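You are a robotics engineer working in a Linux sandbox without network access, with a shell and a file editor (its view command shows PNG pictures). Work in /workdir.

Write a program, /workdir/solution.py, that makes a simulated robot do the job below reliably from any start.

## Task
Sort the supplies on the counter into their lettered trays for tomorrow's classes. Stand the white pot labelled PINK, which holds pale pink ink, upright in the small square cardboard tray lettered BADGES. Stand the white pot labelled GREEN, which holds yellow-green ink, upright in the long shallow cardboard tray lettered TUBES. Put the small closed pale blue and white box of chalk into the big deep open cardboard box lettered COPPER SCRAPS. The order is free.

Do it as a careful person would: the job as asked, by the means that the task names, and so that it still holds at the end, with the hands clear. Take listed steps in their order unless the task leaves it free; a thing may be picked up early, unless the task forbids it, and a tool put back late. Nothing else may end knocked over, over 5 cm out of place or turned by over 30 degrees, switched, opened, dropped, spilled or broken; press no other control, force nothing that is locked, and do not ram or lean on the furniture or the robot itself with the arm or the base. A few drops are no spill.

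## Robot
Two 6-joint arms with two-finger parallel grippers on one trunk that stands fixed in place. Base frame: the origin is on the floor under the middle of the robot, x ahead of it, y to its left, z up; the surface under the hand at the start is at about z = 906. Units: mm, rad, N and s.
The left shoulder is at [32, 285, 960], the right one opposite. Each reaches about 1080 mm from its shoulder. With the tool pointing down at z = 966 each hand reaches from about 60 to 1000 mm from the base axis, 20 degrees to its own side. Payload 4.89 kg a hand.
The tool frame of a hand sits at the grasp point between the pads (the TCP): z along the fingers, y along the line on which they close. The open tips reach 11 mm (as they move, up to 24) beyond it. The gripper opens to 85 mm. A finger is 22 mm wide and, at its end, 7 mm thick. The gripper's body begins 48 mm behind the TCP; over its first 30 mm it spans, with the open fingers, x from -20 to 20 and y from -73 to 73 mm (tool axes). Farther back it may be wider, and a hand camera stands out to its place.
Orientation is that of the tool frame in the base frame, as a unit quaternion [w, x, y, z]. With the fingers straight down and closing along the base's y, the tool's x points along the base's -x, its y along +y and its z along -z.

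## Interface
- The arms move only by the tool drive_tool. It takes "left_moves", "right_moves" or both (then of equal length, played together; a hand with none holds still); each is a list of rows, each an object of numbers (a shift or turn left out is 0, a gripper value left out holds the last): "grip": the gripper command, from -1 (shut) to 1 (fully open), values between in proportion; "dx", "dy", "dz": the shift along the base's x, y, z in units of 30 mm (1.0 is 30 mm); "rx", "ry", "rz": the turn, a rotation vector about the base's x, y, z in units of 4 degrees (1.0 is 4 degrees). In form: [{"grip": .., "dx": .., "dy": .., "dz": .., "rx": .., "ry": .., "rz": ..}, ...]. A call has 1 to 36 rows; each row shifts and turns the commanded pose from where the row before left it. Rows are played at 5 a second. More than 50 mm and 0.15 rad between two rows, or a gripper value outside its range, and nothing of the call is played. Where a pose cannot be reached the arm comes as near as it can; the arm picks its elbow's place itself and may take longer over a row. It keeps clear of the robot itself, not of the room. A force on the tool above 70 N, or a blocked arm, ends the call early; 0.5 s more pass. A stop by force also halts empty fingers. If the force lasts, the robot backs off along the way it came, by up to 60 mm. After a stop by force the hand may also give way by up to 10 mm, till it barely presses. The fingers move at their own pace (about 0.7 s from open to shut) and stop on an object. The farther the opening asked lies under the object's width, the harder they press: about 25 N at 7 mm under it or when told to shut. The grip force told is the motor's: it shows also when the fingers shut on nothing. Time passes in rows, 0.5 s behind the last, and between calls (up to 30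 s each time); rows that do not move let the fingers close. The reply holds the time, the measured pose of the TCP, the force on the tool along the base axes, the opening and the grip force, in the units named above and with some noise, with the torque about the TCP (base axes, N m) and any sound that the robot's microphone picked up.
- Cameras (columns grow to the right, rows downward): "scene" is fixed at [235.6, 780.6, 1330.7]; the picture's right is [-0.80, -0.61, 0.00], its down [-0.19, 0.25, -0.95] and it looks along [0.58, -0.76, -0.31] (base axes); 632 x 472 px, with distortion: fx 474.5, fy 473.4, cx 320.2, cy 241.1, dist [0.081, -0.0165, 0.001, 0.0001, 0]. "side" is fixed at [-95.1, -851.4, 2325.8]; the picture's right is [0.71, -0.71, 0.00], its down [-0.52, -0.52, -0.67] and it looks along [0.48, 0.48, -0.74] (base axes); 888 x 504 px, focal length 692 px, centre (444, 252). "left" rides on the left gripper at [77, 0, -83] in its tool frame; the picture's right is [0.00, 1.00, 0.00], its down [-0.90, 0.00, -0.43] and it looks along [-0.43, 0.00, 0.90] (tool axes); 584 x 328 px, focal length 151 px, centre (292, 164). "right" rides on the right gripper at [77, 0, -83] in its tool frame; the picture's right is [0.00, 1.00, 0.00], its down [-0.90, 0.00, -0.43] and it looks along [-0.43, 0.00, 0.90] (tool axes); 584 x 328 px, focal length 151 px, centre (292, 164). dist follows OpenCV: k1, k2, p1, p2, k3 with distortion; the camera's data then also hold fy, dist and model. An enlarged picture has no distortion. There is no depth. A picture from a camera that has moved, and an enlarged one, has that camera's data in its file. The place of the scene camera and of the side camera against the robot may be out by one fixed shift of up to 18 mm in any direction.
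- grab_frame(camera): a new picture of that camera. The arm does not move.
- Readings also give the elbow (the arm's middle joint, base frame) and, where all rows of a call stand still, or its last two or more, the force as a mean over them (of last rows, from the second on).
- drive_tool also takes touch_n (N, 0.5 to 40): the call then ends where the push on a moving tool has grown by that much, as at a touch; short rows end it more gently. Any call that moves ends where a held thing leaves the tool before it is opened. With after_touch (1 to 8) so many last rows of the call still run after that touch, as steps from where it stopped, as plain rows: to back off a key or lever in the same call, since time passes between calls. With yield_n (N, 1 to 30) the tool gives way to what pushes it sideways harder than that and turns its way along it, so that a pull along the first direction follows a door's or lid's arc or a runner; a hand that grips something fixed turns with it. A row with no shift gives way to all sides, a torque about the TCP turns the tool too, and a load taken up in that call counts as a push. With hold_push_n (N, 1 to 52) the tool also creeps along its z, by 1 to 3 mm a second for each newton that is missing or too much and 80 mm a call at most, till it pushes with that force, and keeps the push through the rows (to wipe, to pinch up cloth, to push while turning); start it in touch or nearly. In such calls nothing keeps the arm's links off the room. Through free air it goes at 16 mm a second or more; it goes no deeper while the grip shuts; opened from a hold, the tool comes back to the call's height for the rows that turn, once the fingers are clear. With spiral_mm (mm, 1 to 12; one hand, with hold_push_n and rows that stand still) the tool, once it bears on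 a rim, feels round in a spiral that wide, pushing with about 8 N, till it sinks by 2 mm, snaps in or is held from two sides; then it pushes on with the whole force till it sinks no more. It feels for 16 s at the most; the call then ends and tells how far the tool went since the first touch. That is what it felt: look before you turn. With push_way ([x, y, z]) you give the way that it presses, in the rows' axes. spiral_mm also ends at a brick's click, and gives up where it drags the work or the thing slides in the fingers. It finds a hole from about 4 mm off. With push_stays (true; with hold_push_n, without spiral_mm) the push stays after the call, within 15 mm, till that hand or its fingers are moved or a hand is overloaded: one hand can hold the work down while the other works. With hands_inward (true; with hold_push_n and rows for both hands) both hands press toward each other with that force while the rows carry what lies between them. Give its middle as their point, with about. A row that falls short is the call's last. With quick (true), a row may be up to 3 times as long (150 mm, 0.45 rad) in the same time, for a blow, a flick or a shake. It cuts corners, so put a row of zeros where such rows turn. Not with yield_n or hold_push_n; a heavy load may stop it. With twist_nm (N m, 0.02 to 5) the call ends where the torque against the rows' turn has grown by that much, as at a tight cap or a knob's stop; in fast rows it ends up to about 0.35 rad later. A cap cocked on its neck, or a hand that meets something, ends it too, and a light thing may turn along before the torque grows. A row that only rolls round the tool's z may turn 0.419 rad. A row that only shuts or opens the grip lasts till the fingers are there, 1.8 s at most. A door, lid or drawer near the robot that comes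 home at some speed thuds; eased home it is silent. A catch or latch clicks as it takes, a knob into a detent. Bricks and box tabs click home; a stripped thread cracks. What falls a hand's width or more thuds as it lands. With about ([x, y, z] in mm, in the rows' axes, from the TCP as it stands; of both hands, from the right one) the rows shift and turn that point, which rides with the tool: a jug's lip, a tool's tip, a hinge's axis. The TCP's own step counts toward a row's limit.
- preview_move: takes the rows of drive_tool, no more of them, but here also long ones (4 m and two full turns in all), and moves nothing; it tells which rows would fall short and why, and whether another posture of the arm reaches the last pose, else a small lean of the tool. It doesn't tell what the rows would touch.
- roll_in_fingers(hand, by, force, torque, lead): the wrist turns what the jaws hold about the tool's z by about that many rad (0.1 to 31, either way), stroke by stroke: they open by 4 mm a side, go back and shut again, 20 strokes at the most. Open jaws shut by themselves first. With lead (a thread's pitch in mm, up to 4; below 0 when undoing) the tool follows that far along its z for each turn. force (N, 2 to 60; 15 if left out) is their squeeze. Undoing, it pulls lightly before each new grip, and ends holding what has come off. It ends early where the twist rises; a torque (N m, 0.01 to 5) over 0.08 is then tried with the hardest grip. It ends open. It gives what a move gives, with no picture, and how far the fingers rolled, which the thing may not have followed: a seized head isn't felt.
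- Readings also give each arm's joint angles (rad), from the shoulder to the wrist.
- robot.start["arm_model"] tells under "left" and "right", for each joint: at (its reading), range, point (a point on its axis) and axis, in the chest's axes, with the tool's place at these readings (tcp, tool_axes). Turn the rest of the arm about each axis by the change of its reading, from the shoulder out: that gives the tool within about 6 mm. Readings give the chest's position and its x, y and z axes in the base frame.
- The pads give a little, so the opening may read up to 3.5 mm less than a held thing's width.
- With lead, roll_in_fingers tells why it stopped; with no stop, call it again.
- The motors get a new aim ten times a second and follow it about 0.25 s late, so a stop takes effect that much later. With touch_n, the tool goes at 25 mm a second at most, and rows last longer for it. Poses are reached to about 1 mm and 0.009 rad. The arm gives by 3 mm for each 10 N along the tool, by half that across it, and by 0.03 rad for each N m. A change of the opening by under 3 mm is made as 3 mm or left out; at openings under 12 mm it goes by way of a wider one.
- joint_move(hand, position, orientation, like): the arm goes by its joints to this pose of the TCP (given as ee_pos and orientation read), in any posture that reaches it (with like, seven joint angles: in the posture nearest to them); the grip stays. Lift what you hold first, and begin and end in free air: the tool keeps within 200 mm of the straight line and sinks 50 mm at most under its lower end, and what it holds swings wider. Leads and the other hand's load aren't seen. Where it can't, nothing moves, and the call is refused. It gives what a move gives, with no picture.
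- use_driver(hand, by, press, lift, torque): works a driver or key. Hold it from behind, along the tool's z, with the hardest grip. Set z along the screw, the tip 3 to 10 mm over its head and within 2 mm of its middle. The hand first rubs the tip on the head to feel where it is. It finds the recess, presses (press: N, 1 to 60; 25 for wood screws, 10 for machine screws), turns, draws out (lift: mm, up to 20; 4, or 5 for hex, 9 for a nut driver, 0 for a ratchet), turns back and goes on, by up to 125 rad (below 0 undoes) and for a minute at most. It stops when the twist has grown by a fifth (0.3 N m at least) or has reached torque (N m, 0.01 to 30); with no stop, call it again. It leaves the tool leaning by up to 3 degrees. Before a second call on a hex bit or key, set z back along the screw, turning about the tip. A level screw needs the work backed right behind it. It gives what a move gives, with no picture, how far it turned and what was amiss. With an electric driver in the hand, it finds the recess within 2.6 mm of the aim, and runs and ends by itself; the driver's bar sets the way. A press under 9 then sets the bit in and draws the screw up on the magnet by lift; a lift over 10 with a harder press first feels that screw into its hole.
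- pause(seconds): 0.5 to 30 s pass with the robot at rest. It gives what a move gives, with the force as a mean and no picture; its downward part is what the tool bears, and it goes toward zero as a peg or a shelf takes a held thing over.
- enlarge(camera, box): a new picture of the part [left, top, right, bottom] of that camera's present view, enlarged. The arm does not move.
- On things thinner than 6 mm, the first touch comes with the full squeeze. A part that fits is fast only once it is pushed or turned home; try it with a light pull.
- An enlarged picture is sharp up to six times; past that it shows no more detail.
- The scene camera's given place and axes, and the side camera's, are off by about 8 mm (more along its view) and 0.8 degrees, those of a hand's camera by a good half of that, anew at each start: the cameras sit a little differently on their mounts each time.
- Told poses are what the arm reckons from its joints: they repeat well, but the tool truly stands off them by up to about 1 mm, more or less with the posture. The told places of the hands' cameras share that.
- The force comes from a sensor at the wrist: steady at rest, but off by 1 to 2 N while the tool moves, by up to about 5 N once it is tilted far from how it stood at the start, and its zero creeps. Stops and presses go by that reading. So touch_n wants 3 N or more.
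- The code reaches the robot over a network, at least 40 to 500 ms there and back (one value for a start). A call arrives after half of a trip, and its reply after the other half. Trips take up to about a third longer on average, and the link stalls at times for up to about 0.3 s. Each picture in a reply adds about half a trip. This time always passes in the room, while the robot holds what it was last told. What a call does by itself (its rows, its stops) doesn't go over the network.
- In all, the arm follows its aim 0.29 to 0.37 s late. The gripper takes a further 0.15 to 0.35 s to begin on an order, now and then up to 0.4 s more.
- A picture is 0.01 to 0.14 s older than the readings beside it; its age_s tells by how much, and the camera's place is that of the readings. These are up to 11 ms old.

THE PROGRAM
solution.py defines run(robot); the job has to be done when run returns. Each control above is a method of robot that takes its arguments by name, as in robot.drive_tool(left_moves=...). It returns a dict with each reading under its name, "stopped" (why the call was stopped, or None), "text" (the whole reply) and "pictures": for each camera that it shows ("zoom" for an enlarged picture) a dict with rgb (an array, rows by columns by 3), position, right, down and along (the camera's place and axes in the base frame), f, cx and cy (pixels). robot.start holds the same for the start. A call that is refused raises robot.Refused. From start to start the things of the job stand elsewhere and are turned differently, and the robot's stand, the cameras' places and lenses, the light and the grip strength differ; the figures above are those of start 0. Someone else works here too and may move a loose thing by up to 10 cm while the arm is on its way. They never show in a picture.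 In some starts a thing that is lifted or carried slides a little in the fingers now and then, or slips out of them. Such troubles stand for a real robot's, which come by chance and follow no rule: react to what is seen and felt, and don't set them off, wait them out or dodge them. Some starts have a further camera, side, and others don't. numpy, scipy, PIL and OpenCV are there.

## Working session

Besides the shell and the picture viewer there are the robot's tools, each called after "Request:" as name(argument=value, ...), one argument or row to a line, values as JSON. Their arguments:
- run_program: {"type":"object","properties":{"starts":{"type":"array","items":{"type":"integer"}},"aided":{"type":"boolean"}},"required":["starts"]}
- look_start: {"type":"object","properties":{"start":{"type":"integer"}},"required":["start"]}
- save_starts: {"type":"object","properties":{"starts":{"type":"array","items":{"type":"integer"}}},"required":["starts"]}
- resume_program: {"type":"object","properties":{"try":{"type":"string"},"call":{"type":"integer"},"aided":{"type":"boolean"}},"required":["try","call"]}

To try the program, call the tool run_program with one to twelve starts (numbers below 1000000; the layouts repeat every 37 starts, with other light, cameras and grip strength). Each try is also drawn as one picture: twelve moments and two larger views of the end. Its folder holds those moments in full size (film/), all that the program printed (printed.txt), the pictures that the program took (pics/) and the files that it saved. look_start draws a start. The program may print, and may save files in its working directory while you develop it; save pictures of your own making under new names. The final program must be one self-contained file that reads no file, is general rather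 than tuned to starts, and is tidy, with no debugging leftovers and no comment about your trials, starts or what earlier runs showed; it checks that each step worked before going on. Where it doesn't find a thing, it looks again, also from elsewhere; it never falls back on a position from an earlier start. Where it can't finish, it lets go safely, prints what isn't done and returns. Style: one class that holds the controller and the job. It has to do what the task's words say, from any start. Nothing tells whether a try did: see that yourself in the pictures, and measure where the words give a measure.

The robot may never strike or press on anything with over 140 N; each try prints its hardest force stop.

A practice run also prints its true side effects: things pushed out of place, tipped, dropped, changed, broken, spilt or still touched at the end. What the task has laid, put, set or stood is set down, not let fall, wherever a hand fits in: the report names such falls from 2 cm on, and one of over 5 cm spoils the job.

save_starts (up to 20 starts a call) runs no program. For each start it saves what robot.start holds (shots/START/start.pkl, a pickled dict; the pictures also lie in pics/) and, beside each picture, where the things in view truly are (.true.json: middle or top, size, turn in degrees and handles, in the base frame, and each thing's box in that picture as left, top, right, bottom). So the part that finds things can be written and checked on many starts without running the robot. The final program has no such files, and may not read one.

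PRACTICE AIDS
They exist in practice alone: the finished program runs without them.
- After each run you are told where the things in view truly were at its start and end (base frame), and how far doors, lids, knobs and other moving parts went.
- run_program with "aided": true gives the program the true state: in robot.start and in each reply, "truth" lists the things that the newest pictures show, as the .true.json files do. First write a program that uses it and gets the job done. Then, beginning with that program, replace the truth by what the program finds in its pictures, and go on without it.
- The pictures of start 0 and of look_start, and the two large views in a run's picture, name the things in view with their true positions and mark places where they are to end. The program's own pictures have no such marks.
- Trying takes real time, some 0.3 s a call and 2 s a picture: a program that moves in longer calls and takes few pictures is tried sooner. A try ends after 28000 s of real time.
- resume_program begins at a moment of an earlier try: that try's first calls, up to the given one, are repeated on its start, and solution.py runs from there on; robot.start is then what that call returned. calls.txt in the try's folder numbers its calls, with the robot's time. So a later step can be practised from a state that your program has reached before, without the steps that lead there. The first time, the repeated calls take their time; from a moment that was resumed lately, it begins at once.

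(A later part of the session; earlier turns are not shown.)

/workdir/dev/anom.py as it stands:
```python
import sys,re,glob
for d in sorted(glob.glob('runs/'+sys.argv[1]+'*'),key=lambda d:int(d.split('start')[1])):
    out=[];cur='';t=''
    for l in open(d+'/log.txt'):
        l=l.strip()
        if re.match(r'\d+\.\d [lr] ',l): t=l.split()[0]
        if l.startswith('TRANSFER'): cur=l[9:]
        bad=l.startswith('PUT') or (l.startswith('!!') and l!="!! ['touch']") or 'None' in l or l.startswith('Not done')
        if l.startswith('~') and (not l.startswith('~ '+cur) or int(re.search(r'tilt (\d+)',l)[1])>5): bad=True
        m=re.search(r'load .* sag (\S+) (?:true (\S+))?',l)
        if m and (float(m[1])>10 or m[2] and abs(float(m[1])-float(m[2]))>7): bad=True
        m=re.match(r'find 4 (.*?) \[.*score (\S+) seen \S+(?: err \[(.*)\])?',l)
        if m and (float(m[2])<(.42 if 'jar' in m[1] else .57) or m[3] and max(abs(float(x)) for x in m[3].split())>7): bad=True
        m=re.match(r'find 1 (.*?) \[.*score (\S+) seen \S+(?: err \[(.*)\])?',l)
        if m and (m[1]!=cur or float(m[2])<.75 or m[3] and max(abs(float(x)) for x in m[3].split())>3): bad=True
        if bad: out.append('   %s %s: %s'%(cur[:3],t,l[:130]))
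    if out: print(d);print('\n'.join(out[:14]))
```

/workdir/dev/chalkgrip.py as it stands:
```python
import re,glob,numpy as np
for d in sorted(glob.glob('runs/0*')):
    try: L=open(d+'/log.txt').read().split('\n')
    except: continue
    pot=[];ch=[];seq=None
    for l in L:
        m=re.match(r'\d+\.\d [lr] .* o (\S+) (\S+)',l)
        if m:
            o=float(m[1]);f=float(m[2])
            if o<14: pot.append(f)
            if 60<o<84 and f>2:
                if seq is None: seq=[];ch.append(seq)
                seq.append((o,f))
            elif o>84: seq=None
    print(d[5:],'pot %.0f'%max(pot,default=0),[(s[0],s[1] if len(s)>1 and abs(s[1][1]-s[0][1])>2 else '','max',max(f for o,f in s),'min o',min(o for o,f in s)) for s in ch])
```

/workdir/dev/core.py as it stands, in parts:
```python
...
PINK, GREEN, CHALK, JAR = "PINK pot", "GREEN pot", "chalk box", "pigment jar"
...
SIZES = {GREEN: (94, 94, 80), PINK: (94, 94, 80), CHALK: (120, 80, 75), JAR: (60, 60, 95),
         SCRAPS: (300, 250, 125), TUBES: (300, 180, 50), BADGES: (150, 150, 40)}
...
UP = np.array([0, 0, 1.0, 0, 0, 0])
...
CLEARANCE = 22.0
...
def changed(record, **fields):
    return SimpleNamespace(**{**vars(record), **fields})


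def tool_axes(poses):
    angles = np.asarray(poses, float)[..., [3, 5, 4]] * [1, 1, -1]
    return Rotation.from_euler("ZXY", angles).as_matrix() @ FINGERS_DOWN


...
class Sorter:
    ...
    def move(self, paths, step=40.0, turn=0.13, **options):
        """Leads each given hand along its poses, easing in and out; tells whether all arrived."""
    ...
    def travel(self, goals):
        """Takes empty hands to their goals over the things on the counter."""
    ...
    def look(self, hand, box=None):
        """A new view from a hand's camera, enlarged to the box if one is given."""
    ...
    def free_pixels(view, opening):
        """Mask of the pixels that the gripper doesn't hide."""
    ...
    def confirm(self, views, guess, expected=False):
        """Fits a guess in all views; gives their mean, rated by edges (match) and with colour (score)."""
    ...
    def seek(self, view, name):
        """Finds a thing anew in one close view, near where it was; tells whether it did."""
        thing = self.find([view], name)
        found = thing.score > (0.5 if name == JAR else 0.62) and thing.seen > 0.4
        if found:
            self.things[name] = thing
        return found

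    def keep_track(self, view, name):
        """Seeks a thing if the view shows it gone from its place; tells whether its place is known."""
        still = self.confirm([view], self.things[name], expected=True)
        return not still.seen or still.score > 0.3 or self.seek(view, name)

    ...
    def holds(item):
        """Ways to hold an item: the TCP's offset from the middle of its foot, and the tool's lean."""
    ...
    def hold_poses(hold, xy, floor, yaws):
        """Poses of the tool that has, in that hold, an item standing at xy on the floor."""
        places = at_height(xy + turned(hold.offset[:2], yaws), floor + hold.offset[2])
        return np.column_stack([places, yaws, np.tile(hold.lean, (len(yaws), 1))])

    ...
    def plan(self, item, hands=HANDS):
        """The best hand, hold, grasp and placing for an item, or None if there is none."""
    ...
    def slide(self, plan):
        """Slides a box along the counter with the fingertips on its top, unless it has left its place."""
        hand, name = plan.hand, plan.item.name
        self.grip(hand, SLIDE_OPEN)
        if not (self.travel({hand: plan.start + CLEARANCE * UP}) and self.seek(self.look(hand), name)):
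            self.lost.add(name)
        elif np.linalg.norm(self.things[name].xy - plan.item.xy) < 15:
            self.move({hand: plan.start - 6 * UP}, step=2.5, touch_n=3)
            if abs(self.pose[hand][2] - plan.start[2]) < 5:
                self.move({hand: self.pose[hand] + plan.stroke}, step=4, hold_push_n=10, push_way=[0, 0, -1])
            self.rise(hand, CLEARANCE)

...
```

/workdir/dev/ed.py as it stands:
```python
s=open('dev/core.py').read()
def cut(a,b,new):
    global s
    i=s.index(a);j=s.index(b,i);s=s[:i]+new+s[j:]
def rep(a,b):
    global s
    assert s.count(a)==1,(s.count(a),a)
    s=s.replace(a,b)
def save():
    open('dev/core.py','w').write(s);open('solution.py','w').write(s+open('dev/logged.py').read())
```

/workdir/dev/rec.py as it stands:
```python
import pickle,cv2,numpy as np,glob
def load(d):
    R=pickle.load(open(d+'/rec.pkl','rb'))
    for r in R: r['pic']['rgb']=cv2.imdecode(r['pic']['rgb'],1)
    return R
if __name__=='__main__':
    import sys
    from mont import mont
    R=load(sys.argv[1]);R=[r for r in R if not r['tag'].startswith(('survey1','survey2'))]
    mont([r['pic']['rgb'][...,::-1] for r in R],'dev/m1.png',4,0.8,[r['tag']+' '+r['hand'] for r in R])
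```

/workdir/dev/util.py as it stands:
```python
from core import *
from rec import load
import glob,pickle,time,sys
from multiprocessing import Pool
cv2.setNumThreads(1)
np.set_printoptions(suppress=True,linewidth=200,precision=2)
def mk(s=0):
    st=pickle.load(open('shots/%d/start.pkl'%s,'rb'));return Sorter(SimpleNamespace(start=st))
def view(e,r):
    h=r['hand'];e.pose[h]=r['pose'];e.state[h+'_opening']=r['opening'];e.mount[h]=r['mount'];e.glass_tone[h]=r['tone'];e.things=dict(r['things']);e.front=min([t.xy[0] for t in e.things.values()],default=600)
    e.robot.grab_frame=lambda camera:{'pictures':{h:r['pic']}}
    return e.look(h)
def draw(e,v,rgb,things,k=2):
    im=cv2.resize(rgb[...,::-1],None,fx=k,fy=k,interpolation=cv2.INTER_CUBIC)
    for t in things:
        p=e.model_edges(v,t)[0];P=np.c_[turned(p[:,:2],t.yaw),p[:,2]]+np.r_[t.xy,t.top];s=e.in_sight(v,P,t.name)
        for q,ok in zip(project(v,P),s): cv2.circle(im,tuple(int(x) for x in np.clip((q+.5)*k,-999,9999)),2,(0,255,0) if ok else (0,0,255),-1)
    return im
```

Request:
run_program(
  starts=[29,66,103,140],
  aided=true,
)

```text
start 29: the program ran to its end; ended at 388 s after 128 calls; force stops 0; side effects: none; picture: runs/019_start29/film.png
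truly, at the start (base frame, mm): mixing pot middle [821.0, -201.0, 946.0], turned 157.0 degrees; badge box top [795.0, -15.0, 910.0], turned 8.0 degrees; mixing pot middle [789.0, -400.0, 946.0], turned -171.0 degrees; tube box top [1013.0, -300.0, 910.0], turned 90.0 degrees; chalk box middle [992.0, 119.0, 943.0], turned -72.0 degrees; small cardboard box top [1000.0, 370.0, 910.0], turned 180.0 degrees; pigment jar middle [755.0, 311.0, 953.0], turned -180.0 degrees; badge box middle [795.0, -15.0, 926.0], turned 8.0 degrees
truly, at the end (base frame, mm): mixing pot middle [796.0, -14.0, 950.0], turned 177.0 degrees; badge box top [795.0, -15.0, 910.0], turned 8.0 degrees; mixing pot middle [1015.0, -304.0, 950.0], turned -163.0 degrees; tube box top [1013.0, -300.0, 910.0], turned 90.0 degrees; chalk box middle [992.0, 119.0, 943.0], turned -72.0 degrees; small cardboard box top [1000.0, 370.0, 910.0], turned 180.0 degrees; pigment jar middle [755.0, 311.0, 953.0], turned -180.0 degrees; small cardboard box middle [1000.0, 370.0, 968.0], turned 180.0 degrees; copper plate middle [976.0, 347.0, 914.0], turned 128.0 degrees; copper plate middle [984.0, 356.0, 912.0], turned 106.0 degrees; badge box middle [795.0, -15.0, 926.0], turned 8.0 degrees; small brayer middle [915.0, 619.0, 1357.0], turned 90.0 degrees; copper plate middle [997.0, 400.0, 911.0], turned 125.0 degrees; eleventh small brayer roller middle [915.0, 620.0, 1444.0], turned to -0.0 degrees (shut 0.0, open 360.0); small brayer middle [915.0, 739.0, 1357.0], turned 90.0 degrees
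truly, parts that move: eleventh small brayer roller turns from 0 (shut) to 360 (open) degrees: -0 at the start, -0 to -0 on the way, -0 at the end
{'PINK pot': 1, 'GREEN pot': 1, 'chalk box': 7} Not done: the chalk box was not seen standing in the COPPER SCRAPS box.

start 66: the program ran to its end; ended at 245 s after 105 calls; force stops 0; side effects: none; picture: runs/019_start66/film.png
truly, at the start (base frame, mm): mixing pot middle [821.0, -201.0, 946.0], turned 157.0 degrees; badge box top [795.0, -15.0, 910.0], turned 8.0 degrees; mixing pot middle [789.0, -400.0, 946.0], turned -171.0 degrees; tube box top [1013.0, -300.0, 910.0], turned 90.0 degrees; chalk box middle [992.0, 119.0, 943.0], turned -72.0 degrees; small cardboard box top [1000.0, 370.0, 910.0], turned 180.0 degrees; pigment jar middle [755.0, 311.0, 953.0], turned 180.0 degrees; badge box middle [795.0, -15.0, 926.0], turned 8.0 degrees
truly, at the end (base frame, mm): mixing pot middle [800.0, -15.0, 950.0], turned 177.0 degrees; badge box top [795.0, -15.0, 910.0], turned 8.0 degrees; mixing pot middle [1014.0, -301.0, 950.0], turned -161.0 degrees; tube box top [1013.0, -300.0, 910.0], turned 90.0 degrees; chalk box middle [974.0, 371.0, 952.0], turned -14.0 degrees; small cardboard box top [1000.0, 370.0, 910.0], turned 180.0 degrees; pigment jar middle [755.0, 311.0, 953.0], turned 180.0 degrees; badge box middle [795.0, -15.0, 926.0], turned 8.0 degrees
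truly, parts that move: eleventh small brayer roller turns from 0 (shut) to 360 (open) degrees: -0 at the start, -0 to -0 on the way, -0 at the end
{'PINK pot': 1, 'GREEN pot': 1, 'chalk box': 2} Done: both pots and the chalk box are in their trays.

start 103: the program ran to its end; ended at 411 s after 131 calls; force stops 0; side effects: none; picture: runs/019_start103/film.png
truly, at the start (base frame, mm): mixing pot middle [821.0, -201.0, 946.0], turned 157.0 degrees; badge box top [795.0, -15.0, 910.0], turned 8.0 degrees; mixing pot middle [789.0, -400.0, 946.0], turned -171.0 degrees; tube box top [1013.0, -300.0, 910.0], turned 90.0 degrees; chalk box middle [992.0, 119.0, 943.0], turned -72.0 degrees; small cardboard box top [1000.0, 370.0, 910.0], turned 180.0 degrees; pigment jar middle [755.0, 311.0, 953.0], turned -180.0 degrees; badge box middle [795.0, -15.0, 926.0], turned 8.0 degrees
truly, at the end (base frame, mm): mixing pot middle [802.0, -9.0, 950.0], turned 175.0 degrees; badge box top [795.0, -15.0, 910.0], turned 8.0 degrees; mixing pot middle [1019.0, -297.0, 950.0], turned -158.0 degrees; tube box top [1013.0, -300.0, 910.0], turned 90.0 degrees; chalk box middle [992.0, 119.0, 943.0], turned -72.0 degrees; small cardboard box top [1000.0, 370.0, 910.0], turned 180.0 degrees; pigment jar middle [755.0, 311.0, 953.0], turned -180.0 degrees; small cardboard box middle [1000.0, 370.0, 968.0], turned 180.0 degrees; copper plate middle [976.0, 347.0, 914.0], turned 128.0 degrees; copper plate middle [984.0, 356.0, 912.0], turned 106.0 degrees; badge box middle [795.0, -15.0, 926.0], turned 8.0 degrees; small brayer middle [915.0, 619.0, 1357.0], turned 90.0 degrees; copper plate middle [997.0, 400.0, 911.0], turned 125.0 degrees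; small brayer middle [915.0, 739.0, 1357.0], turned 90.0 degrees
{'PINK pot': 1, 'GREEN pot': 1, 'chalk box': 7} Not done: the chalk box was not seen standing in the COPPER SCRAPS box.

start 140: the program ran to its end; ended at 478 s after 156 calls; force stops 0; side effects: none; picture: runs/019_start140/film.png
truly, at the start (base frame, mm): mixing pot middle [821.0, -201.0, 946.0], turned 157.0 degrees; badge box top [795.0, -15.0, 910.0], turned 8.0 degrees; mixing pot middle [789.0, -400.0, 946.0], turned -171.0 degrees; tube box top [1013.0, -300.0, 910.0], turned 90.0 degrees; chalk box middle [992.0, 119.0, 943.0], turned -72.0 degrees; pigment jar middle [755.0, 311.0, 953.0], turned 180.0 degrees; badge box middle [795.0, -15.0, 926.0], turned 8.0 degrees
truly, at the end (base frame, mm): mixing pot middle [796.0, -20.0, 950.0], turned 140.0 degrees; badge box top [795.0, -15.0, 910.0], turned 8.0 degrees; mixing pot middle [1009.0, -305.0, 950.0], turned -162.0 degrees; tube box top [1013.0, -300.0, 910.0], turned 90.0 degrees; chalk box middle [974.0, 362.0, 952.0], turned -14.0 degrees; pigment jar middle [755.0, 311.0, 953.0], turned 180.0 degrees; badge box middle [795.0, -15.0, 926.0], turned 8.0 degrees
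{'PINK pot': 1, 'GREEN pot': 1, 'chalk box': 7} Done: both pots and the chalk box are in their trays.
```

```bash
cd /workdir && for s in 29 103 140; do echo == $s; grep "SLIDE\|find 1 chalk\|!!.*reach" runs/019_start$s/log.txt | cut -c1-130 | head -16 | tail -8; done; echo == 66;  awk '/TRANSFER chalk/{c++} c>=1' runs/019_start66/log.txt | grep -v "find 4 [^c]\|survey" | cut -c1-200 | head -52; python3 - <<'EOF'
import sys;sys.path.insert(0,'dev')
from util import *
R=load('runs/019_start29');k=[i for i,r in enumerate(R) if r['tag'].startswith('slide')][0];r=R[k];e=mk();v=view(e,r)
cv2.imwrite('dev/m1.png',draw(e,v,r['pic']['rgb'],[r['truth'][CHALK]],1.5))
EOF
```

```text
== 29
PUT SLIDE left [ 987.832  117.749 1006.4      2.4     -0.6      0.   ] [-52.412 -16.673] 40.88549319936822
    find 1 chalk box [993. 119.] 107 h75 score 0.99 seen 0.39 err [ 0.5 -0. ] -0.5
PUT SLIDE left [ 990.852  119.097 1006.4      2.4     -0.6      0.   ] [-52.236 -17.215] 41.70999208622931
    find 1 chalk box [993. 119.] 108 h75 score 0.99 seen 0.39 err [ 0.5 -0.2] -0.4
PUT SLIDE left [ 985.343  117.419 1006.4      2.4     -0.6      0.   ] [-52.047 -17.778] 41.1690958133945
    find 1 chalk box [993. 119.] 107 h75 score 0.99 seen 0.39 err [ 0.6 -0.3] -0.6
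PUT SLIDE left [ 987.584  117.646 1006.4      2.4     -0.6      0.   ] [-52.467 -16.498] 41.517445508890496
    find 1 chalk box [993. 119.] 108 h75 score 0.99 seen 0.39 err [ 0.6 -0.5] -0.1
== 103
PUT SLIDE left [ 993.657  122.604 1006.4      2.4     -0.6      0.   ] [-49.741 -98.111] 48.2038704313324
    find 1 chalk box [992. 120.] 108 h75 score 0.99 seen 0.39 err [-0.4  0.6] 0.3
PUT SLIDE left [ 993.402  121.453 1006.4      2.4     -0.6      0.   ] [-52.143 -17.496] 42.85353873089002
    find 1 chalk box [992. 120.] 108 h75 score 0.99 seen 0.39 err [-0.1  0.8] 0.0
PUT SLIDE left [ 991.553  120.993 1006.4      2.4     -0.6      0.   ] [-52.291 -17.049] 48.07799997094095
    find 1 chalk box [992. 120.] 108 h75 score 0.99 seen 0.39 err [-0.1  1.1] -0.1
PUT SLIDE left [ 993.377  122.899 1006.4      2.4     -0.6      0.   ] [-50.36  -97.795] 48.52955026128272
    find 1 chalk box [991. 120.] 108 h75 score 0.99 seen 0.39 err [-0.5  0.8] 0.2
== 140
PUT SLIDE left [ 987.529  113.913 1006.4      2.4     -0.6      0.   ] [-52.406 -16.691] 40.218178941140074
    find 1 chalk box [993. 119.] 108 h75 score 0.99 seen 0.39 err [1.1 0.2] -0.3
PUT SLIDE left [ 988.76   117.042 1006.4      2.4     -0.6      0.   ] [-52.324 -16.947] 42.58332371991
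    find 1 chalk box [993. 119.] 108 h75 score 0.99 seen 0.39 err [1.1 0.1] -0.5
PUT SLIDE left [ 984.06   112.895 1006.4      2.4     -0.6      0.   ] [-52.443 -16.574] 42.101120148746716
    find 1 chalk box [993. 119.] 108 h75 score 0.80 seen 0.52 err [0.8 0.1] -0.3
    find 1 chalk box [947. 103.] 104 h75 score 0.98 seen 0.61 err [ 1.  -0.1] -0.7
    find 1 chalk box [947. 103.] 104 h75 score 0.98 seen 0.61 err [1.2 0. ] -0.7
== 66
TRANSFER chalk box
PUT SLIDE left [ 994.195  119.189 1006.4      2.4     -0.6      0.   ] [-52.259 -17.146] 44.59771481277083
157.2 l [ 630.  170. 1260.] [0.01 0.45 0.  ] F [0.7, -4.0, 1.1] o 30.4 0.2
164.0 l [ 994.  119. 1029.] [ 2.4 -0.6 -0. ] F [0.6, -2.9, -0.4] o 30.4 0.1
  pic 32 slide left
    find 1 chalk box [992. 119.] 108 h75 score 0.99 seen 0.40 err [-0.3  0. ] -0.1
167.7 l [ 994.  119. 1006.] [ 2.4 -0.6 -0. ] F [0.3, -2.2, -0.2] o 30.4 0.1
   !! ['touch']
171.6 l [ 944.  103. 1006.] [ 2.4  -0.61 -0.01] F [5.3, -1.4, 10.2] o 30.0 1.5
      ~ chalk box [948. 107. 943.] -72.0 tilt 0 rel [ -0.  -5. -62.]
173.0 l [ 942.  102. 1021.] [ 2.4 -0.6 -0. ] F [1.1, -2.3, -0.9] o 29.2 0.0
179.5 l [ 630.  170. 1260.] [ 0.    0.45 -0.  ] F [0.3, -4.5, 1.7] o 29.2 0.0
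179.5 r [ 629. -270. 1260.] [-0.    0.45  0.  ] F [0.8, 0.5, 0.0] o 36.0 0.1
    find 4 chalk box [949. 108.] 108 h75 score 0.67 seen 3.86 err [1.3 0.6] -0.1
  plan chalk box ('left', array([-16.,   0.,  58.]), array([ 1.88, -0.63]), array([988.3, 367.2, 973.4,   2.9]), 39)
197.3 r [ 480. -480. 1200.] [ 0.01  0.31 -0.  ] F [-0.4, 0.8, 0.4] o 36.0 0.1
TRANSFER chalk box
199.5 l [ 630.  170. 1260.] [ 0.    0.45 -0.  ] F [0.5, -4.9, 0.8] o 84.8 0.0
205.2 l [ 954.   93. 1019.] [ 1.88 -0.63 -0.  ] F [0.6, 0.9, -1.7] o 84.8 0.1
  pic 37 line_up left
    find 1 chalk box [948. 107.] 108 h75 score 0.97 seen 0.68 err [-0.4  0.3] -0.0
207.9 l [ 953.   92. 1012.] [ 1.89 -0.63 -0.01] F [1.0, 0.3, -1.8] o 84.8 0.1
211.3 l [953.  93. 964.] [ 1.89 -0.63  0.01] F [0.7, -0.2, -1.0] o 84.8 0.0
  pic 38 look_at_load left    load chalk box sag 0.5 true 0.5 score 1.00 err [0.2 0.5] -0.5
213.3 l [952.  92. 965.] [ 1.89 -0.63  0.01] F [-0.1, -1.1, -1.2] o 78.4 17.4
214.8 l [953.  92. 986.] [ 1.89 -0.63  0.01] F [0.3, 0.3, -3.9] o 78.4 17.0
      ~ chalk box [948. 107. 964.] -72.0 tilt 0 rel [ 16.   0. -22.]
  pic 39 look_at_load left    load chalk box sag 1.7 true 0.8 score 0.98 err [ 0.2 -0.3] -0.2
217.8 l [ 942.  163. 1128.] [ 2.14 -0.63  0.01] F [0.9, -1.3, -3.4] o 78.4 17.3
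      ~ chalk box [ 934.  176. 1107.] -58.0 tilt 0 rel [ 15.  -0. -21.]
  pic 40 look_at_load left    load chalk box sag 1.7 true 0.3 score 0.97 err [-0.2  0. ] -0.1
219.8 l [ 944.  236. 1128.] [ 2.4  -0.63  0.  ] F [0.6, -3.0, -2.8] o 78.4 17.2
219.8 r [ 480. -480. 1200.] [ 0.01  0.31 -0.  ] F [-0.1, 1.2, 0.7] o 36.0 0.0
      ~ chalk box [ 932.  246. 1106.] -43.0 tilt 0 rel [ 15.   0. -22.]
  pic 41 look_at_load left    load chalk box sag 1.8 true 0.7 score 0.97 err [0.3 0.7] -0.3
221.8 l [ 960.  302. 1128.] [ 2.66 -0.63  0.  ] F [0.9, -4.1, -2.8] o 78.4 16.9
      ~ chalk box [ 947.  310. 1106.] -28.0 tilt 0 rel [ 15.  -1. -22.]
  pic 42 look_at_load left    load chalk box sag 1.8 true 0.7 score 0.97 err [-0.4  0.1] -0.3
223.8 l [ 989.  367. 1128.] [ 2.9  -0.63 -0.  ] F [1.4, -4.9, -1.5] o 78.4 17.4
      ~ chalk box [ 974.  371. 1106.] -14.0 tilt 0 rel [ 15.   0. -22.]
  pic 43 look_at_load left    load chalk box sag 1.5 true 0.7 score 0.99 err [-0.   0.3] 0.1
  pic 44 look_at_load left    load chalk box sag 1.6 true 0.7 score 0.98 err [0.  0.4] 0.1
231.0 l [989. 368. 988.] [ 2.9  -0.63 -0.  ] F [1.2, -4.4, -0.3] o 78.4 16.9
      ~ chalk box [974. 372. 967.] -14.0 tilt 0 rel [ 15.  -1. -21.]
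233.4 l [989. 368. 974.] [ 2.9  -0.63 -0.  ] F [1.3, -4.6, -0.7] o 78.4 17.3
   !! ['touch']
      ~ chalk box [974. 371. 952.] -14.0 tilt 0 rel [ 15.   0. -22.]
235.1 l [989. 368. 974.] [ 2.9  -0.63 -0.  ] F [1.4, -3.9, 0.7] o 85.2 0.1
236.8 l [ 988.  368. 1029.] [ 2.9  -0.63 -0.  ] F [1.8, -4.0, 0.7] o 85.2 0.0
244.2 l [ 630.  170. 1260.] [-0.    0.45  0.  ] F [0.4, -3.9, 0.7] o 85.2 0.0
244.2 r [ 630. -270. 1260.] [-0.    0.45 -0.  ] F [0.2, 0.9, 0.7] o 36.0 0.0
    find 4 chalk box [977. 373.] 166 h75 score 0.79 seen 2.15 err [3.  1.5] 0.4
```

View /workdir/dev/m1.png

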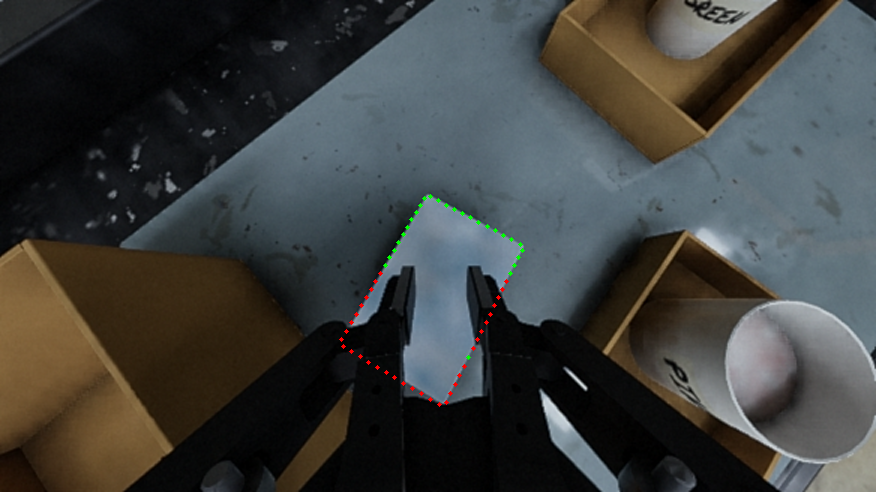

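```bash
cd /workdir && python3 - <<'EOF'
import sys;sys.path.insert(0,'dev')
from ed import *
rep("""        if not (self.travel({hand: plan.start + CLEARANCE * UP}) and self.seek(self.look(hand), name)):
            self.lost.add(name)
        elif np.linalg.norm(self.things[name].xy - plan.item.xy) < 15:
            self.move({hand: plan.start - 6 * UP}, step=2.5, touch_n=3)
""","""        found = self.travel({hand: plan.start + CLEARANCE * UP}) and self.keep_track(self.look(hand), name)
        if found and np.linalg.norm(self.things[name].xy - plan.item.xy) < 15:
            self.move({hand: plan.start - 8 * UP}, step=2.5, touch_n=3)
""")
save()
EOF
cat > dev/seentest.py <<'EOF'
from util import *
R=load('runs/019_start66');e=mk();r=[r for r in R if r['tag'].startswith('line_up cha')][0];v=view(e,r)
A=tool_axes(v.pose);eye=(v.eye-v.pose[:3])@A;ax=v.axes@A
for n in (CHALK,PINK):
  t=SimpleNamespace(name=n,xy=np.array([800.,0]),yaw=0.,size=SIZES[n],top=906.+SIZES[n][2]);e.things={n:t};out=[]
  for h in e.holds(t):
    row=[]
    for lift in (55,0):
      P=e.hold_poses(h,t.xy,906,np.zeros(1))[0]+lift*UP;B=tool_axes(P);w=changed(v,pose=P,eye=P[:3]+eye@B.T,axes=ax@B.T);w.free=e.free_pixels(w,h.opening)
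      row.append(e.confirm([w],t).seen)
    out.append('%d/%d: %.2f %.2f'%(round(np.degrees(h.lean[0])),h.offset[0],*row))
  print(n,' | '.join(out))
EOF
python3 dev/seentest.py
```

```text
chalk box -36/-1: 0.74 0.39 | -36/-15: 0.68 0.32 | -36/12: 1.00 0.48 | -36/26: 1.00 0.55 | -28/-1: 0.77 0.39 | -28/-15: 0.71 0.32 | -28/12: 1.00 0.45 | -28/26: 1.00 0.53 | -18/0: 1.00 0.39 | -18/-14: 0.74 0.29 | -18/13: 1.00 0.45 | -18/27: 1.00 0.52 | 18/0: 1.00 0.48 | 18/14: 1.00 0.57 | 18/-13: 1.00 0.41 | 18/-27: 1.00 0.34 | 28/1: 1.00 0.69 | 28/15: 1.00 0.75 | 28/-12: 1.00 0.70 | 28/-26: 1.00 0.75 | 36/1: 1.00 0.66 | 36/15: 0.91 0.70 | 36/-12: 1.00 0.70 | 36/-26: 1.00 0.73
PINK pot -20/3: 0.76 0.81 | -20/3: 0.76 0.72 | -28/4: 0.74 0.70 | -28/4: 0.74 0.70 | -36/4: 0.70 0.70 | -36/4: 0.70 0.70 | -44/4: 0.68 0.70 | -44/4: 0.68 0.70
```

Request:
run_program(
  starts=[29,103,140,177,31,87],
  aided=true,
)

```text
start 29: the program ran to its end; ended at 252 s after 107 calls; force stops 0; side effects: none; picture: runs/020_start29/film.png
truly, at the start (base frame, mm): mixing pot middle [821.0, -201.0, 946.0], turned 157.0 degrees; badge box top [795.0, -15.0, 910.0], turned 8.0 degrees; mixing pot middle [789.0, -400.0, 946.0], turned -171.0 degrees; tube box top [1013.0, -300.0, 910.0], turned 90.0 degrees; chalk box middle [992.0, 119.0, 943.0], turned -72.0 degrees; small cardboard box top [1000.0, 370.0, 910.0], turned 180.0 degrees; pigment jar middle [755.0, 311.0, 953.0], turned -180.0 degrees; badge box middle [795.0, -15.0, 926.0], turned 8.0 degrees
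truly, at the end (base frame, mm): mixing pot middle [796.0, -15.0, 950.0], turned 176.0 degrees; badge box top [795.0, -15.0, 910.0], turned 8.0 degrees; mixing pot middle [1015.0, -303.0, 950.0], turned -162.0 degrees; tube box top [1013.0, -300.0, 910.0], turned 90.0 degrees; chalk box middle [970.0, 368.0, 952.0], turned -14.0 degrees; small cardboard box top [1000.0, 370.0, 910.0], turned 180.0 degrees; pigment jar middle [755.0, 311.0, 953.0], turned -180.0 degrees; badge box middle [795.0, -15.0, 926.0], turned 8.0 degrees
truly, parts that move: eleventh small brayer roller turns from 0 (shut) to 360 (open) degrees: -0 at the start, -0 to -0 on the way, -0 at the end
{'PINK pot': 1, 'GREEN pot': 1, 'chalk box': 2} Done: both pots and the chalk box are in their trays.

start 103: the program ran to its end; ended at 305 s after 124 calls; force stops 0; side effects: none; picture: runs/020_start103/film.png
truly, at the start (base frame, mm): mixing pot middle [821.0, -201.0, 946.0], turned 157.0 degrees; badge box top [795.0, -15.0, 910.0], turned 8.0 degrees; mixing pot middle [789.0, -400.0, 946.0], turned -171.0 degrees; tube box top [1013.0, -300.0, 910.0], turned 90.0 degrees; chalk box middle [992.0, 119.0, 943.0], turned -72.0 degrees; small cardboard box top [1000.0, 370.0, 910.0], turned 180.0 degrees; pigment jar middle [755.0, 311.0, 953.0], turned -180.0 degrees; badge box middle [795.0, -15.0, 926.0], turned 8.0 degrees
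truly, at the end (base frame, mm): mixing pot middle [798.0, -12.0, 950.0], turned 178.0 degrees; badge box top [795.0, -15.0, 910.0], turned 8.0 degrees; mixing pot middle [1017.0, -298.0, 950.0], turned -163.0 degrees; tube box top [1013.0, -300.0, 910.0], turned 90.0 degrees; chalk box middle [973.0, 336.0, 952.0], turned -22.0 degrees; small cardboard box top [1000.0, 370.0, 910.0], turned 180.0 degrees; pigment jar middle [755.0, 311.0, 953.0], turned -180.0 degrees; badge box middle [795.0, -15.0, 926.0], turned 8.0 degrees
{'PINK pot': 1, 'GREEN pot': 2, 'chalk box': 2} Done: both pots and the chalk box are in their trays.

start 140: the program ran to its end; ended at 325 s after 132 calls; force stops 0; side effects: none; picture: runs/020_start140/film.png
truly, at the start (base frame, mm): mixing pot middle [821.0, -201.0, 946.0], turned 157.0 degrees; badge box top [795.0, -15.0, 910.0], turned 8.0 degrees; mixing pot middle [789.0, -400.0, 946.0], turned -171.0 degrees; tube box top [1013.0, -300.0, 910.0], turned 90.0 degrees; chalk box middle [992.0, 119.0, 943.0], turned -72.0 degrees; pigment jar middle [755.0, 311.0, 953.0], turned 180.0 degrees; badge box middle [795.0, -15.0, 926.0], turned 8.0 degrees
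truly, at the end (base frame, mm): mixing pot middle [798.0, -23.0, 950.0], turned 138.0 degrees; badge box top [795.0, -15.0, 910.0], turned 8.0 degrees; mixing pot middle [1016.0, -300.0, 950.0], turned -150.0 degrees; tube box top [1013.0, -300.0, 910.0], turned 90.0 degrees; chalk box middle [970.0, 363.0, 952.0], turned -14.0 degrees; pigment jar middle [755.0, 311.0, 953.0], turned 180.0 degrees; badge box middle [795.0, -15.0, 926.0], turned 8.0 degrees
{'PINK pot': 1, 'GREEN pot': 2, 'chalk box': 2} Done: both pots and the chalk box are in their trays.

start 177: the program ran to its end; ended at 255 s after 108 calls; force stops 0; side effects: none; picture: runs/020_start177/film.png
truly, at the start (base frame, mm): mixing pot middle [821.0, -201.0, 946.0], turned 157.0 degrees; badge box top [795.0, -15.0, 910.0], turned 8.0 degrees; mixing pot middle [789.0, -400.0, 946.0], turned -171.0 degrees; tube box top [1013.0, -300.0, 910.0], turned 90.0 degrees; chalk box middle [992.0, 119.0, 943.0], turned -72.0 degrees; small cardboard box top [1000.0, 370.0, 910.0], turned 180.0 degrees; pigment jar middle [755.0, 311.0, 953.0], turned 180.0 degrees; badge box middle [795.0, -15.0, 926.0], turned 8.0 degrees
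truly, at the end (base frame, mm): mixing pot middle [797.0, -15.0, 950.0], turned 177.0 degrees; badge box top [795.0, -15.0, 910.0], turned 8.0 degrees; mixing pot middle [1016.0, -301.0, 950.0], turned -156.0 degrees; tube box top [1013.0, -300.0, 910.0], turned 90.0 degrees; chalk box middle [975.0, 367.0, 952.0], turned -14.0 degrees; small cardboard box top [1000.0, 370.0, 910.0], turned 180.0 degrees; pigment jar middle [755.0, 311.0, 953.0], turned 180.0 degrees; badge box middle [795.0, -15.0, 926.0], turned 8.0 degrees
{'PINK pot': 1, 'GREEN pot': 1, 'chalk box': 2} Done: both pots and the chalk box are in their trays.

start 31: the program ran to its end; ended at 211 s after 101 calls; force stops 0; side effects: none; picture: runs/020_start31/film.png
truly, at the start (base frame, mm): mixing pot middle [757.0, -71.0, 946.0], turned 76.0 degrees; badge box top [932.0, 58.0, 910.0], turned -140.0 degrees; mixing pot middle [795.0, -446.0, 946.0], turned -82.0 degrees; tube box top [1052.0, -357.0, 910.0], turned 33.0 degrees; chalk box middle [726.0, 87.0, 943.0], turned 126.0 degrees; small cardboard box top [950.0, 320.0, 910.0], turned 180.0 degrees; pigment jar middle [705.0, 261.0, 953.0], turned 180.0 degrees; copper plate middle [926.0, 296.0, 914.0], turned 128.0 degrees; small cardboard box middle [950.0, 320.0, 968.0], turned 180.0 degrees
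truly, at the end (base frame, mm): mixing pot middle [931.0, 53.0, 950.0], turned 76.0 degrees; badge box top [932.0, 58.0, 910.0], turned -140.0 degrees; mixing pot middle [1024.0, -379.0, 950.0], turned -79.0 degrees; tube box top [1052.0, -357.0, 910.0], turned 33.0 degrees; chalk box middle [956.0, 312.0, 952.0], turned 158.0 degrees; small cardboard box top [950.0, 320.0, 910.0], turned 180.0 degrees; pigment jar middle [705.0, 261.0, 953.0], turned 180.0 degrees
{'PINK pot': 1, 'GREEN pot': 1, 'chalk box': 1} Done: both pots and the chalk box are in their trays.

start 87: the program ran to its end; ended at 204 s after 105 calls; force stops 0; side effects: none; picture: runs/020_start87/film.png
truly, at the start (base frame, mm): mixing pot middle [732.0, -205.0, 946.0], turned 1.0 degrees; badge box top [980.0, 11.0, 910.0], turned -119.0 degrees; mixing pot middle [856.0, -466.0, 946.0], turned -1.0 degrees; tube box top [1045.0, -239.0, 910.0], turned -11.0 degrees; chalk box middle [734.0, -18.0, 943.0], turned -37.0 degrees; small cardboard box top [1000.0, 270.0, 910.0], turned 180.0 degrees; pigment jar middle [755.0, 211.0, 953.0], turned 180.0 degrees
truly, at the end (base frame, mm): mixing pot middle [982.0, 12.0, 950.0], turned 14.0 degrees; badge box top [980.0, 10.0, 910.0], turned -119.0 degrees; mixing pot middle [992.0, -230.0, 950.0], turned 9.0 degrees; tube box top [1045.0, -239.0, 910.0], turned -11.0 degrees; chalk box middle [1033.0, 271.0, 951.0], turned 12.0 degrees; small cardboard box top [1000.0, 270.0, 910.0], turned 180.0 degrees; pigment jar middle [755.0, 211.0, 953.0], turned 180.0 degrees
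truly, parts that move: eleventh small brayer roller turns from 0 (shut) to 360 (open) degrees: -0 at the start, -0 to -0 on the way, -0 at the end
{'PINK pot': 1, 'GREEN pot': 1, 'chalk box': 1} Done: both pots and the chalk box are in their trays.
```

```bash
cd /workdir && python3 dev/anom.py 020 | grep -v "find 4" ; python3 dev/chalkgrip.py | tr -d "'" | grep ^020; grep -A9 "PUT SLIDE" runs/020_start{29,103,140,177}/log.txt | grep "F \[\|~" | cut -c1-140; time python3 dev/plantest.py 6 4 "range(20,37)" | grep -v "^[0-9]"
```

```text
runs/020_start29
    7.2: plan chalk box None
    7.2: plan chalk box None
    7.2: plan chalk box None
    7.2: plan chalk box None
    7.2: plan chalk box None
    7.2: plan chalk box None
    7.2: plan chalk box None
   GRE 71.1: plan chalk box None
   GRE 71.1: plan chalk box None
   GRE 71.1: plan chalk box None
   GRE 71.1: plan chalk box None
   GRE 71.1: plan chalk box None
   GRE 71.1: plan chalk box None
runs/020_start31
runs/020_start87
   PIN 102.6: find 1 PINK pot [ 736. -207.] 0 h80 score 0.86 seen 0.68 err [ 3.9 -2.2] 0.0
runs/020_start103
    7.8: plan chalk box None
    7.8: plan chalk box None
    7.8: plan chalk box None
    7.8: plan chalk box None
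    7.8: plan chalk box None
    7.8: plan chalk box None
    7.8: plan chalk box None
   GRE 46.0: pic 12 look_at_load right    load GREEN pot sag 35.0 true -0.1 score 0.91 err [63.2 43.4] 0.0
   GRE 56.8: plan chalk box None
   GRE 56.8: plan chalk box None
   GRE 56.8: plan chalk box None
   GRE 56.8: plan chalk box None
   GRE 56.8: plan chalk box None
   GRE 56.8: plan chalk box None
runs/020_start140
    8.4: plan chalk box None
    8.4: plan chalk box None
    8.4: plan chalk box None
    8.4: plan chalk box None
    8.4: plan chalk box None
    8.4: plan chalk box None
    8.4: plan chalk box None
   GRE 52.8: !! ['stopped in row 7 (right hand): the held thing left the tool; the commanded pose is now the measured one']
   GRE 63.9: plan chalk box None
   GRE 63.9: plan chalk box None
   GRE 63.9: plan chalk box None
   GRE 63.9: plan chalk box None
   GRE 63.9: plan chalk box None
   GRE 63.9: plan chalk box None
runs/020_start177
    7.8: plan chalk box None
    7.8: plan chalk box None
    7.8: plan chalk box None
    7.8: plan chalk box None
    7.8: plan chalk box None
    7.8: plan chalk box None
    7.8: plan chalk box None
   GRE 39.3: find 1 GREEN pot [ 824. -443.] 0 h80 score 0.72 seen 0.62 err [ 1.1 -0.5] 0.0
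   GRE 77.3: plan chalk box None
   GRE 77.3: plan chalk box None
   GRE 77.3: plan chalk box None
   GRE 77.3: plan chalk box None
   GRE 77.3: plan chalk box None
   GRE 77.3: plan chalk box None
020_start103 pot 26 [((78.9, 13.0), , max, 13.0, min o, 78.9)]
020_start140 pot 22 [((78.8, 10.3), (78.5, 19.9), max, 20.2, min o, 78.5)]
020_start177 pot 30 [((78.8, 12.1), , max, 12.1, min o, 78.3)]
020_start29 pot 22 [((78.9, 12.7), , max, 12.7, min o, 78.5)]
020_start31 pot 34 [((78.4, 15.4), , max, 16.5, min o, 78.4)]
020_start87 pot 41 [((77.6, 16.1), , max, 16.1, min o, 77.2)]
runs/020_start29/log.txt-155.5 l [ 630.  170. 1260.] [0.   0.45 0.  ] F [0.0, 0.7, -1.8] o 29.7 0.2
runs/020_start29/log.txt-162.0 l [ 986.  118. 1028.] [ 2.4 -0.6 -0. ] F [0.1, 2.4, -1.5] o 29.7 0.0
runs/020_start29/log.txt-165.4 l [ 987.  119. 1006.] [ 2.4 -0.6  0. ] F [0.4, 2.2, -0.6] o 29.7 0.3
runs/020_start29/log.txt-169.4 l [ 935.  102. 1005.] [ 2.4  -0.61 -0.01] F [5.8, 3.5, 9.3] o 30.7 1.1
runs/020_start29/log.txt-      ~ chalk box [944. 105. 943.] -72.0 tilt 0 rel [ -5.  -8. -62.]
runs/020_start29/log.txt-170.9 l [ 934.  101. 1019.] [ 2.4 -0.6  0. ] F [0.2, 2.4, -2.0] o 29.7 0.1
runs/020_start29/log.txt-177.5 l [ 630.  171. 1260.] [ 0.    0.45 -0.  ] F [-0.2, 0.8, -2.0] o 29.7 0.1
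runs/020_start103/log.txt-209.5 l [ 630.  170. 1260.] [-0.    0.45  0.  ] F [-2.4, -0.2, 0.0] o 30.3 0.1
runs/020_start103/log.txt-216.1 l [ 992.  122. 1029.] [ 2.4 -0.6  0. ] F [-0.5, 0.3, -0.4] o 30.3 0.0
runs/020_start103/log.txt-219.8 l [ 992.  122. 1006.] [ 2.4 -0.6  0. ] F [-1.1, -0.1, 0.0] o 30.3 0.0
runs/020_start103/log.txt-223.8 l [ 942.  106. 1005.] [ 2.4  -0.61 -0.01] F [3.3, 0.0, 10.1] o 30.9 0.5
runs/020_start103/log.txt-      ~ chalk box [948. 107. 943.] -72.0 tilt 0 rel [ -3.  -5. -62.]
runs/020_start103/log.txt-225.4 l [ 941.  105. 1019.] [ 2.4 -0.6 -0. ] F [-0.4, -0.5, -1.1] o 30.0 0.0
runs/020_start103/log.txt-232.1 l [ 630.  170. 1261.] [-0.    0.45 -0.  ] F [-2.0, 0.2, 0.1] o 30.0 0.0
runs/020_start140/log.txt-222.5 l [ 630.  170. 1260.] [0.   0.45 0.  ] F [0.2, -0.2, 0.8] o 30.2 0.1
runs/020_start140/log.txt-229.2 l [ 986.  114. 1029.] [ 2.39 -0.59 -0.01] F [0.7, 0.5, 2.0] o 30.2 0.0
runs/020_start140/log.txt-232.9 l [ 987.  114. 1007.] [ 2.4 -0.6 -0. ] F [0.3, 0.6, 2.7] o 30.2 0.4
runs/020_start140/log.txt-237.0 l [ 936.   99. 1006.] [ 2.41 -0.61 -0.01] F [2.7, 2.1, 9.3] o 31.0 1.1
runs/020_start140/log.txt-      ~ chalk box [945. 105. 943.] -72.0 tilt 0 rel [ -2. -10. -63.]
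runs/020_start140/log.txt-238.7 l [ 936.   97. 1023.] [ 2.4 -0.6  0. ] F [0.0, 1.1, 1.9] o 30.2 0.0
runs/020_start140/log.txt-245.4 l [ 630.  170. 1261.] [-0.    0.45  0.  ] F [0.0, -0.6, 1.0] o 30.2 0.1
runs/020_start177/log.txt-159.0 l [ 630.  170. 1260.] [-0.01  0.45 -0.  ] F [1.0, 1.5, 0.4] o 30.4 0.0
runs/020_start177/log.txt-165.7 l [ 990.  118. 1028.] [ 2.4  -0.59  0.01] F [1.5, 1.2, -0.1] o 30.4 0.1
runs/020_start177/log.txt-169.1 l [ 992.  118. 1006.] [ 2.4 -0.6  0. ] F [1.8, 1.0, 1.9] o 30.4 0.1
runs/020_start177/log.txt-173.1 l [ 941.  102. 1005.] [ 2.4  -0.61 -0.01] F [7.3, 2.1, 10.9] o 30.9 1.1
runs/020_start177/log.txt-      ~ chalk box [949. 108. 943.] -72.0 tilt 0 rel [ -2.  -9. -62.]
runs/020_start177/log.txt-174.7 l [ 940.  101. 1020.] [ 2.4  -0.6  -0.01] F [1.0, 1.2, 0.0] o 30.0 0.1
runs/020_start177/log.txt-181.4 l [ 630.  170. 1260.] [0.   0.45 0.01] F [0.9, 0.3, -0.1] o 30.0 0.1
    chalk box [853. 119.] yaw 77 gap 9 COPPER SCRAPS box: SLIDE left [ 853.4  118.7 1006.5   -2.8   -0.3    0. ] [-93. -58.] c24
    chalk box [773. 115.] yaw 52 gap 20 COPPER SCRAPS box: SLIDE left [ 773.1  115.  1006.5   -3.    -0.3    0. ] [  7. -55.] c22
    chalk box [763. 181.] yaw 13 gap 9 pigment jar: SLIDE left [ 763.1  181.3 1006.5   -1.6   -0.3    0. ] [-29. -47.] c27
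    chalk box [1027.  163.] yaw 81 gap 17 COPPER SCRAPS box: NONE
    chalk box [936. 148.] yaw 81 gap 31 COPPER SCRAPS box: SLIDE left [ 935.6  148.4 1006.5    2.6   -0.3    0. ] [-109.   18.] c42
    chalk box [1031.   81.] yaw -65 gap 93 COPPER SCRAPS box: SLIDE left [1031.1   81.3 1005.5    2.6   -0.8    0. ] [-103.   38.] c50
    chalk box [1088.   94.] yaw -64 gap 81 COPPER SCRAPS box: NONE
    chalk box [1039.  100.] yaw -77 gap 78 COPPER SCRAPS box: SLIDE left [1039.3   99.5 1005.5    2.6   -0.8    0. ] [-107.  -26.] c49
real	1m56.300s
user	3m41.307s
sys	0m6.816s
```

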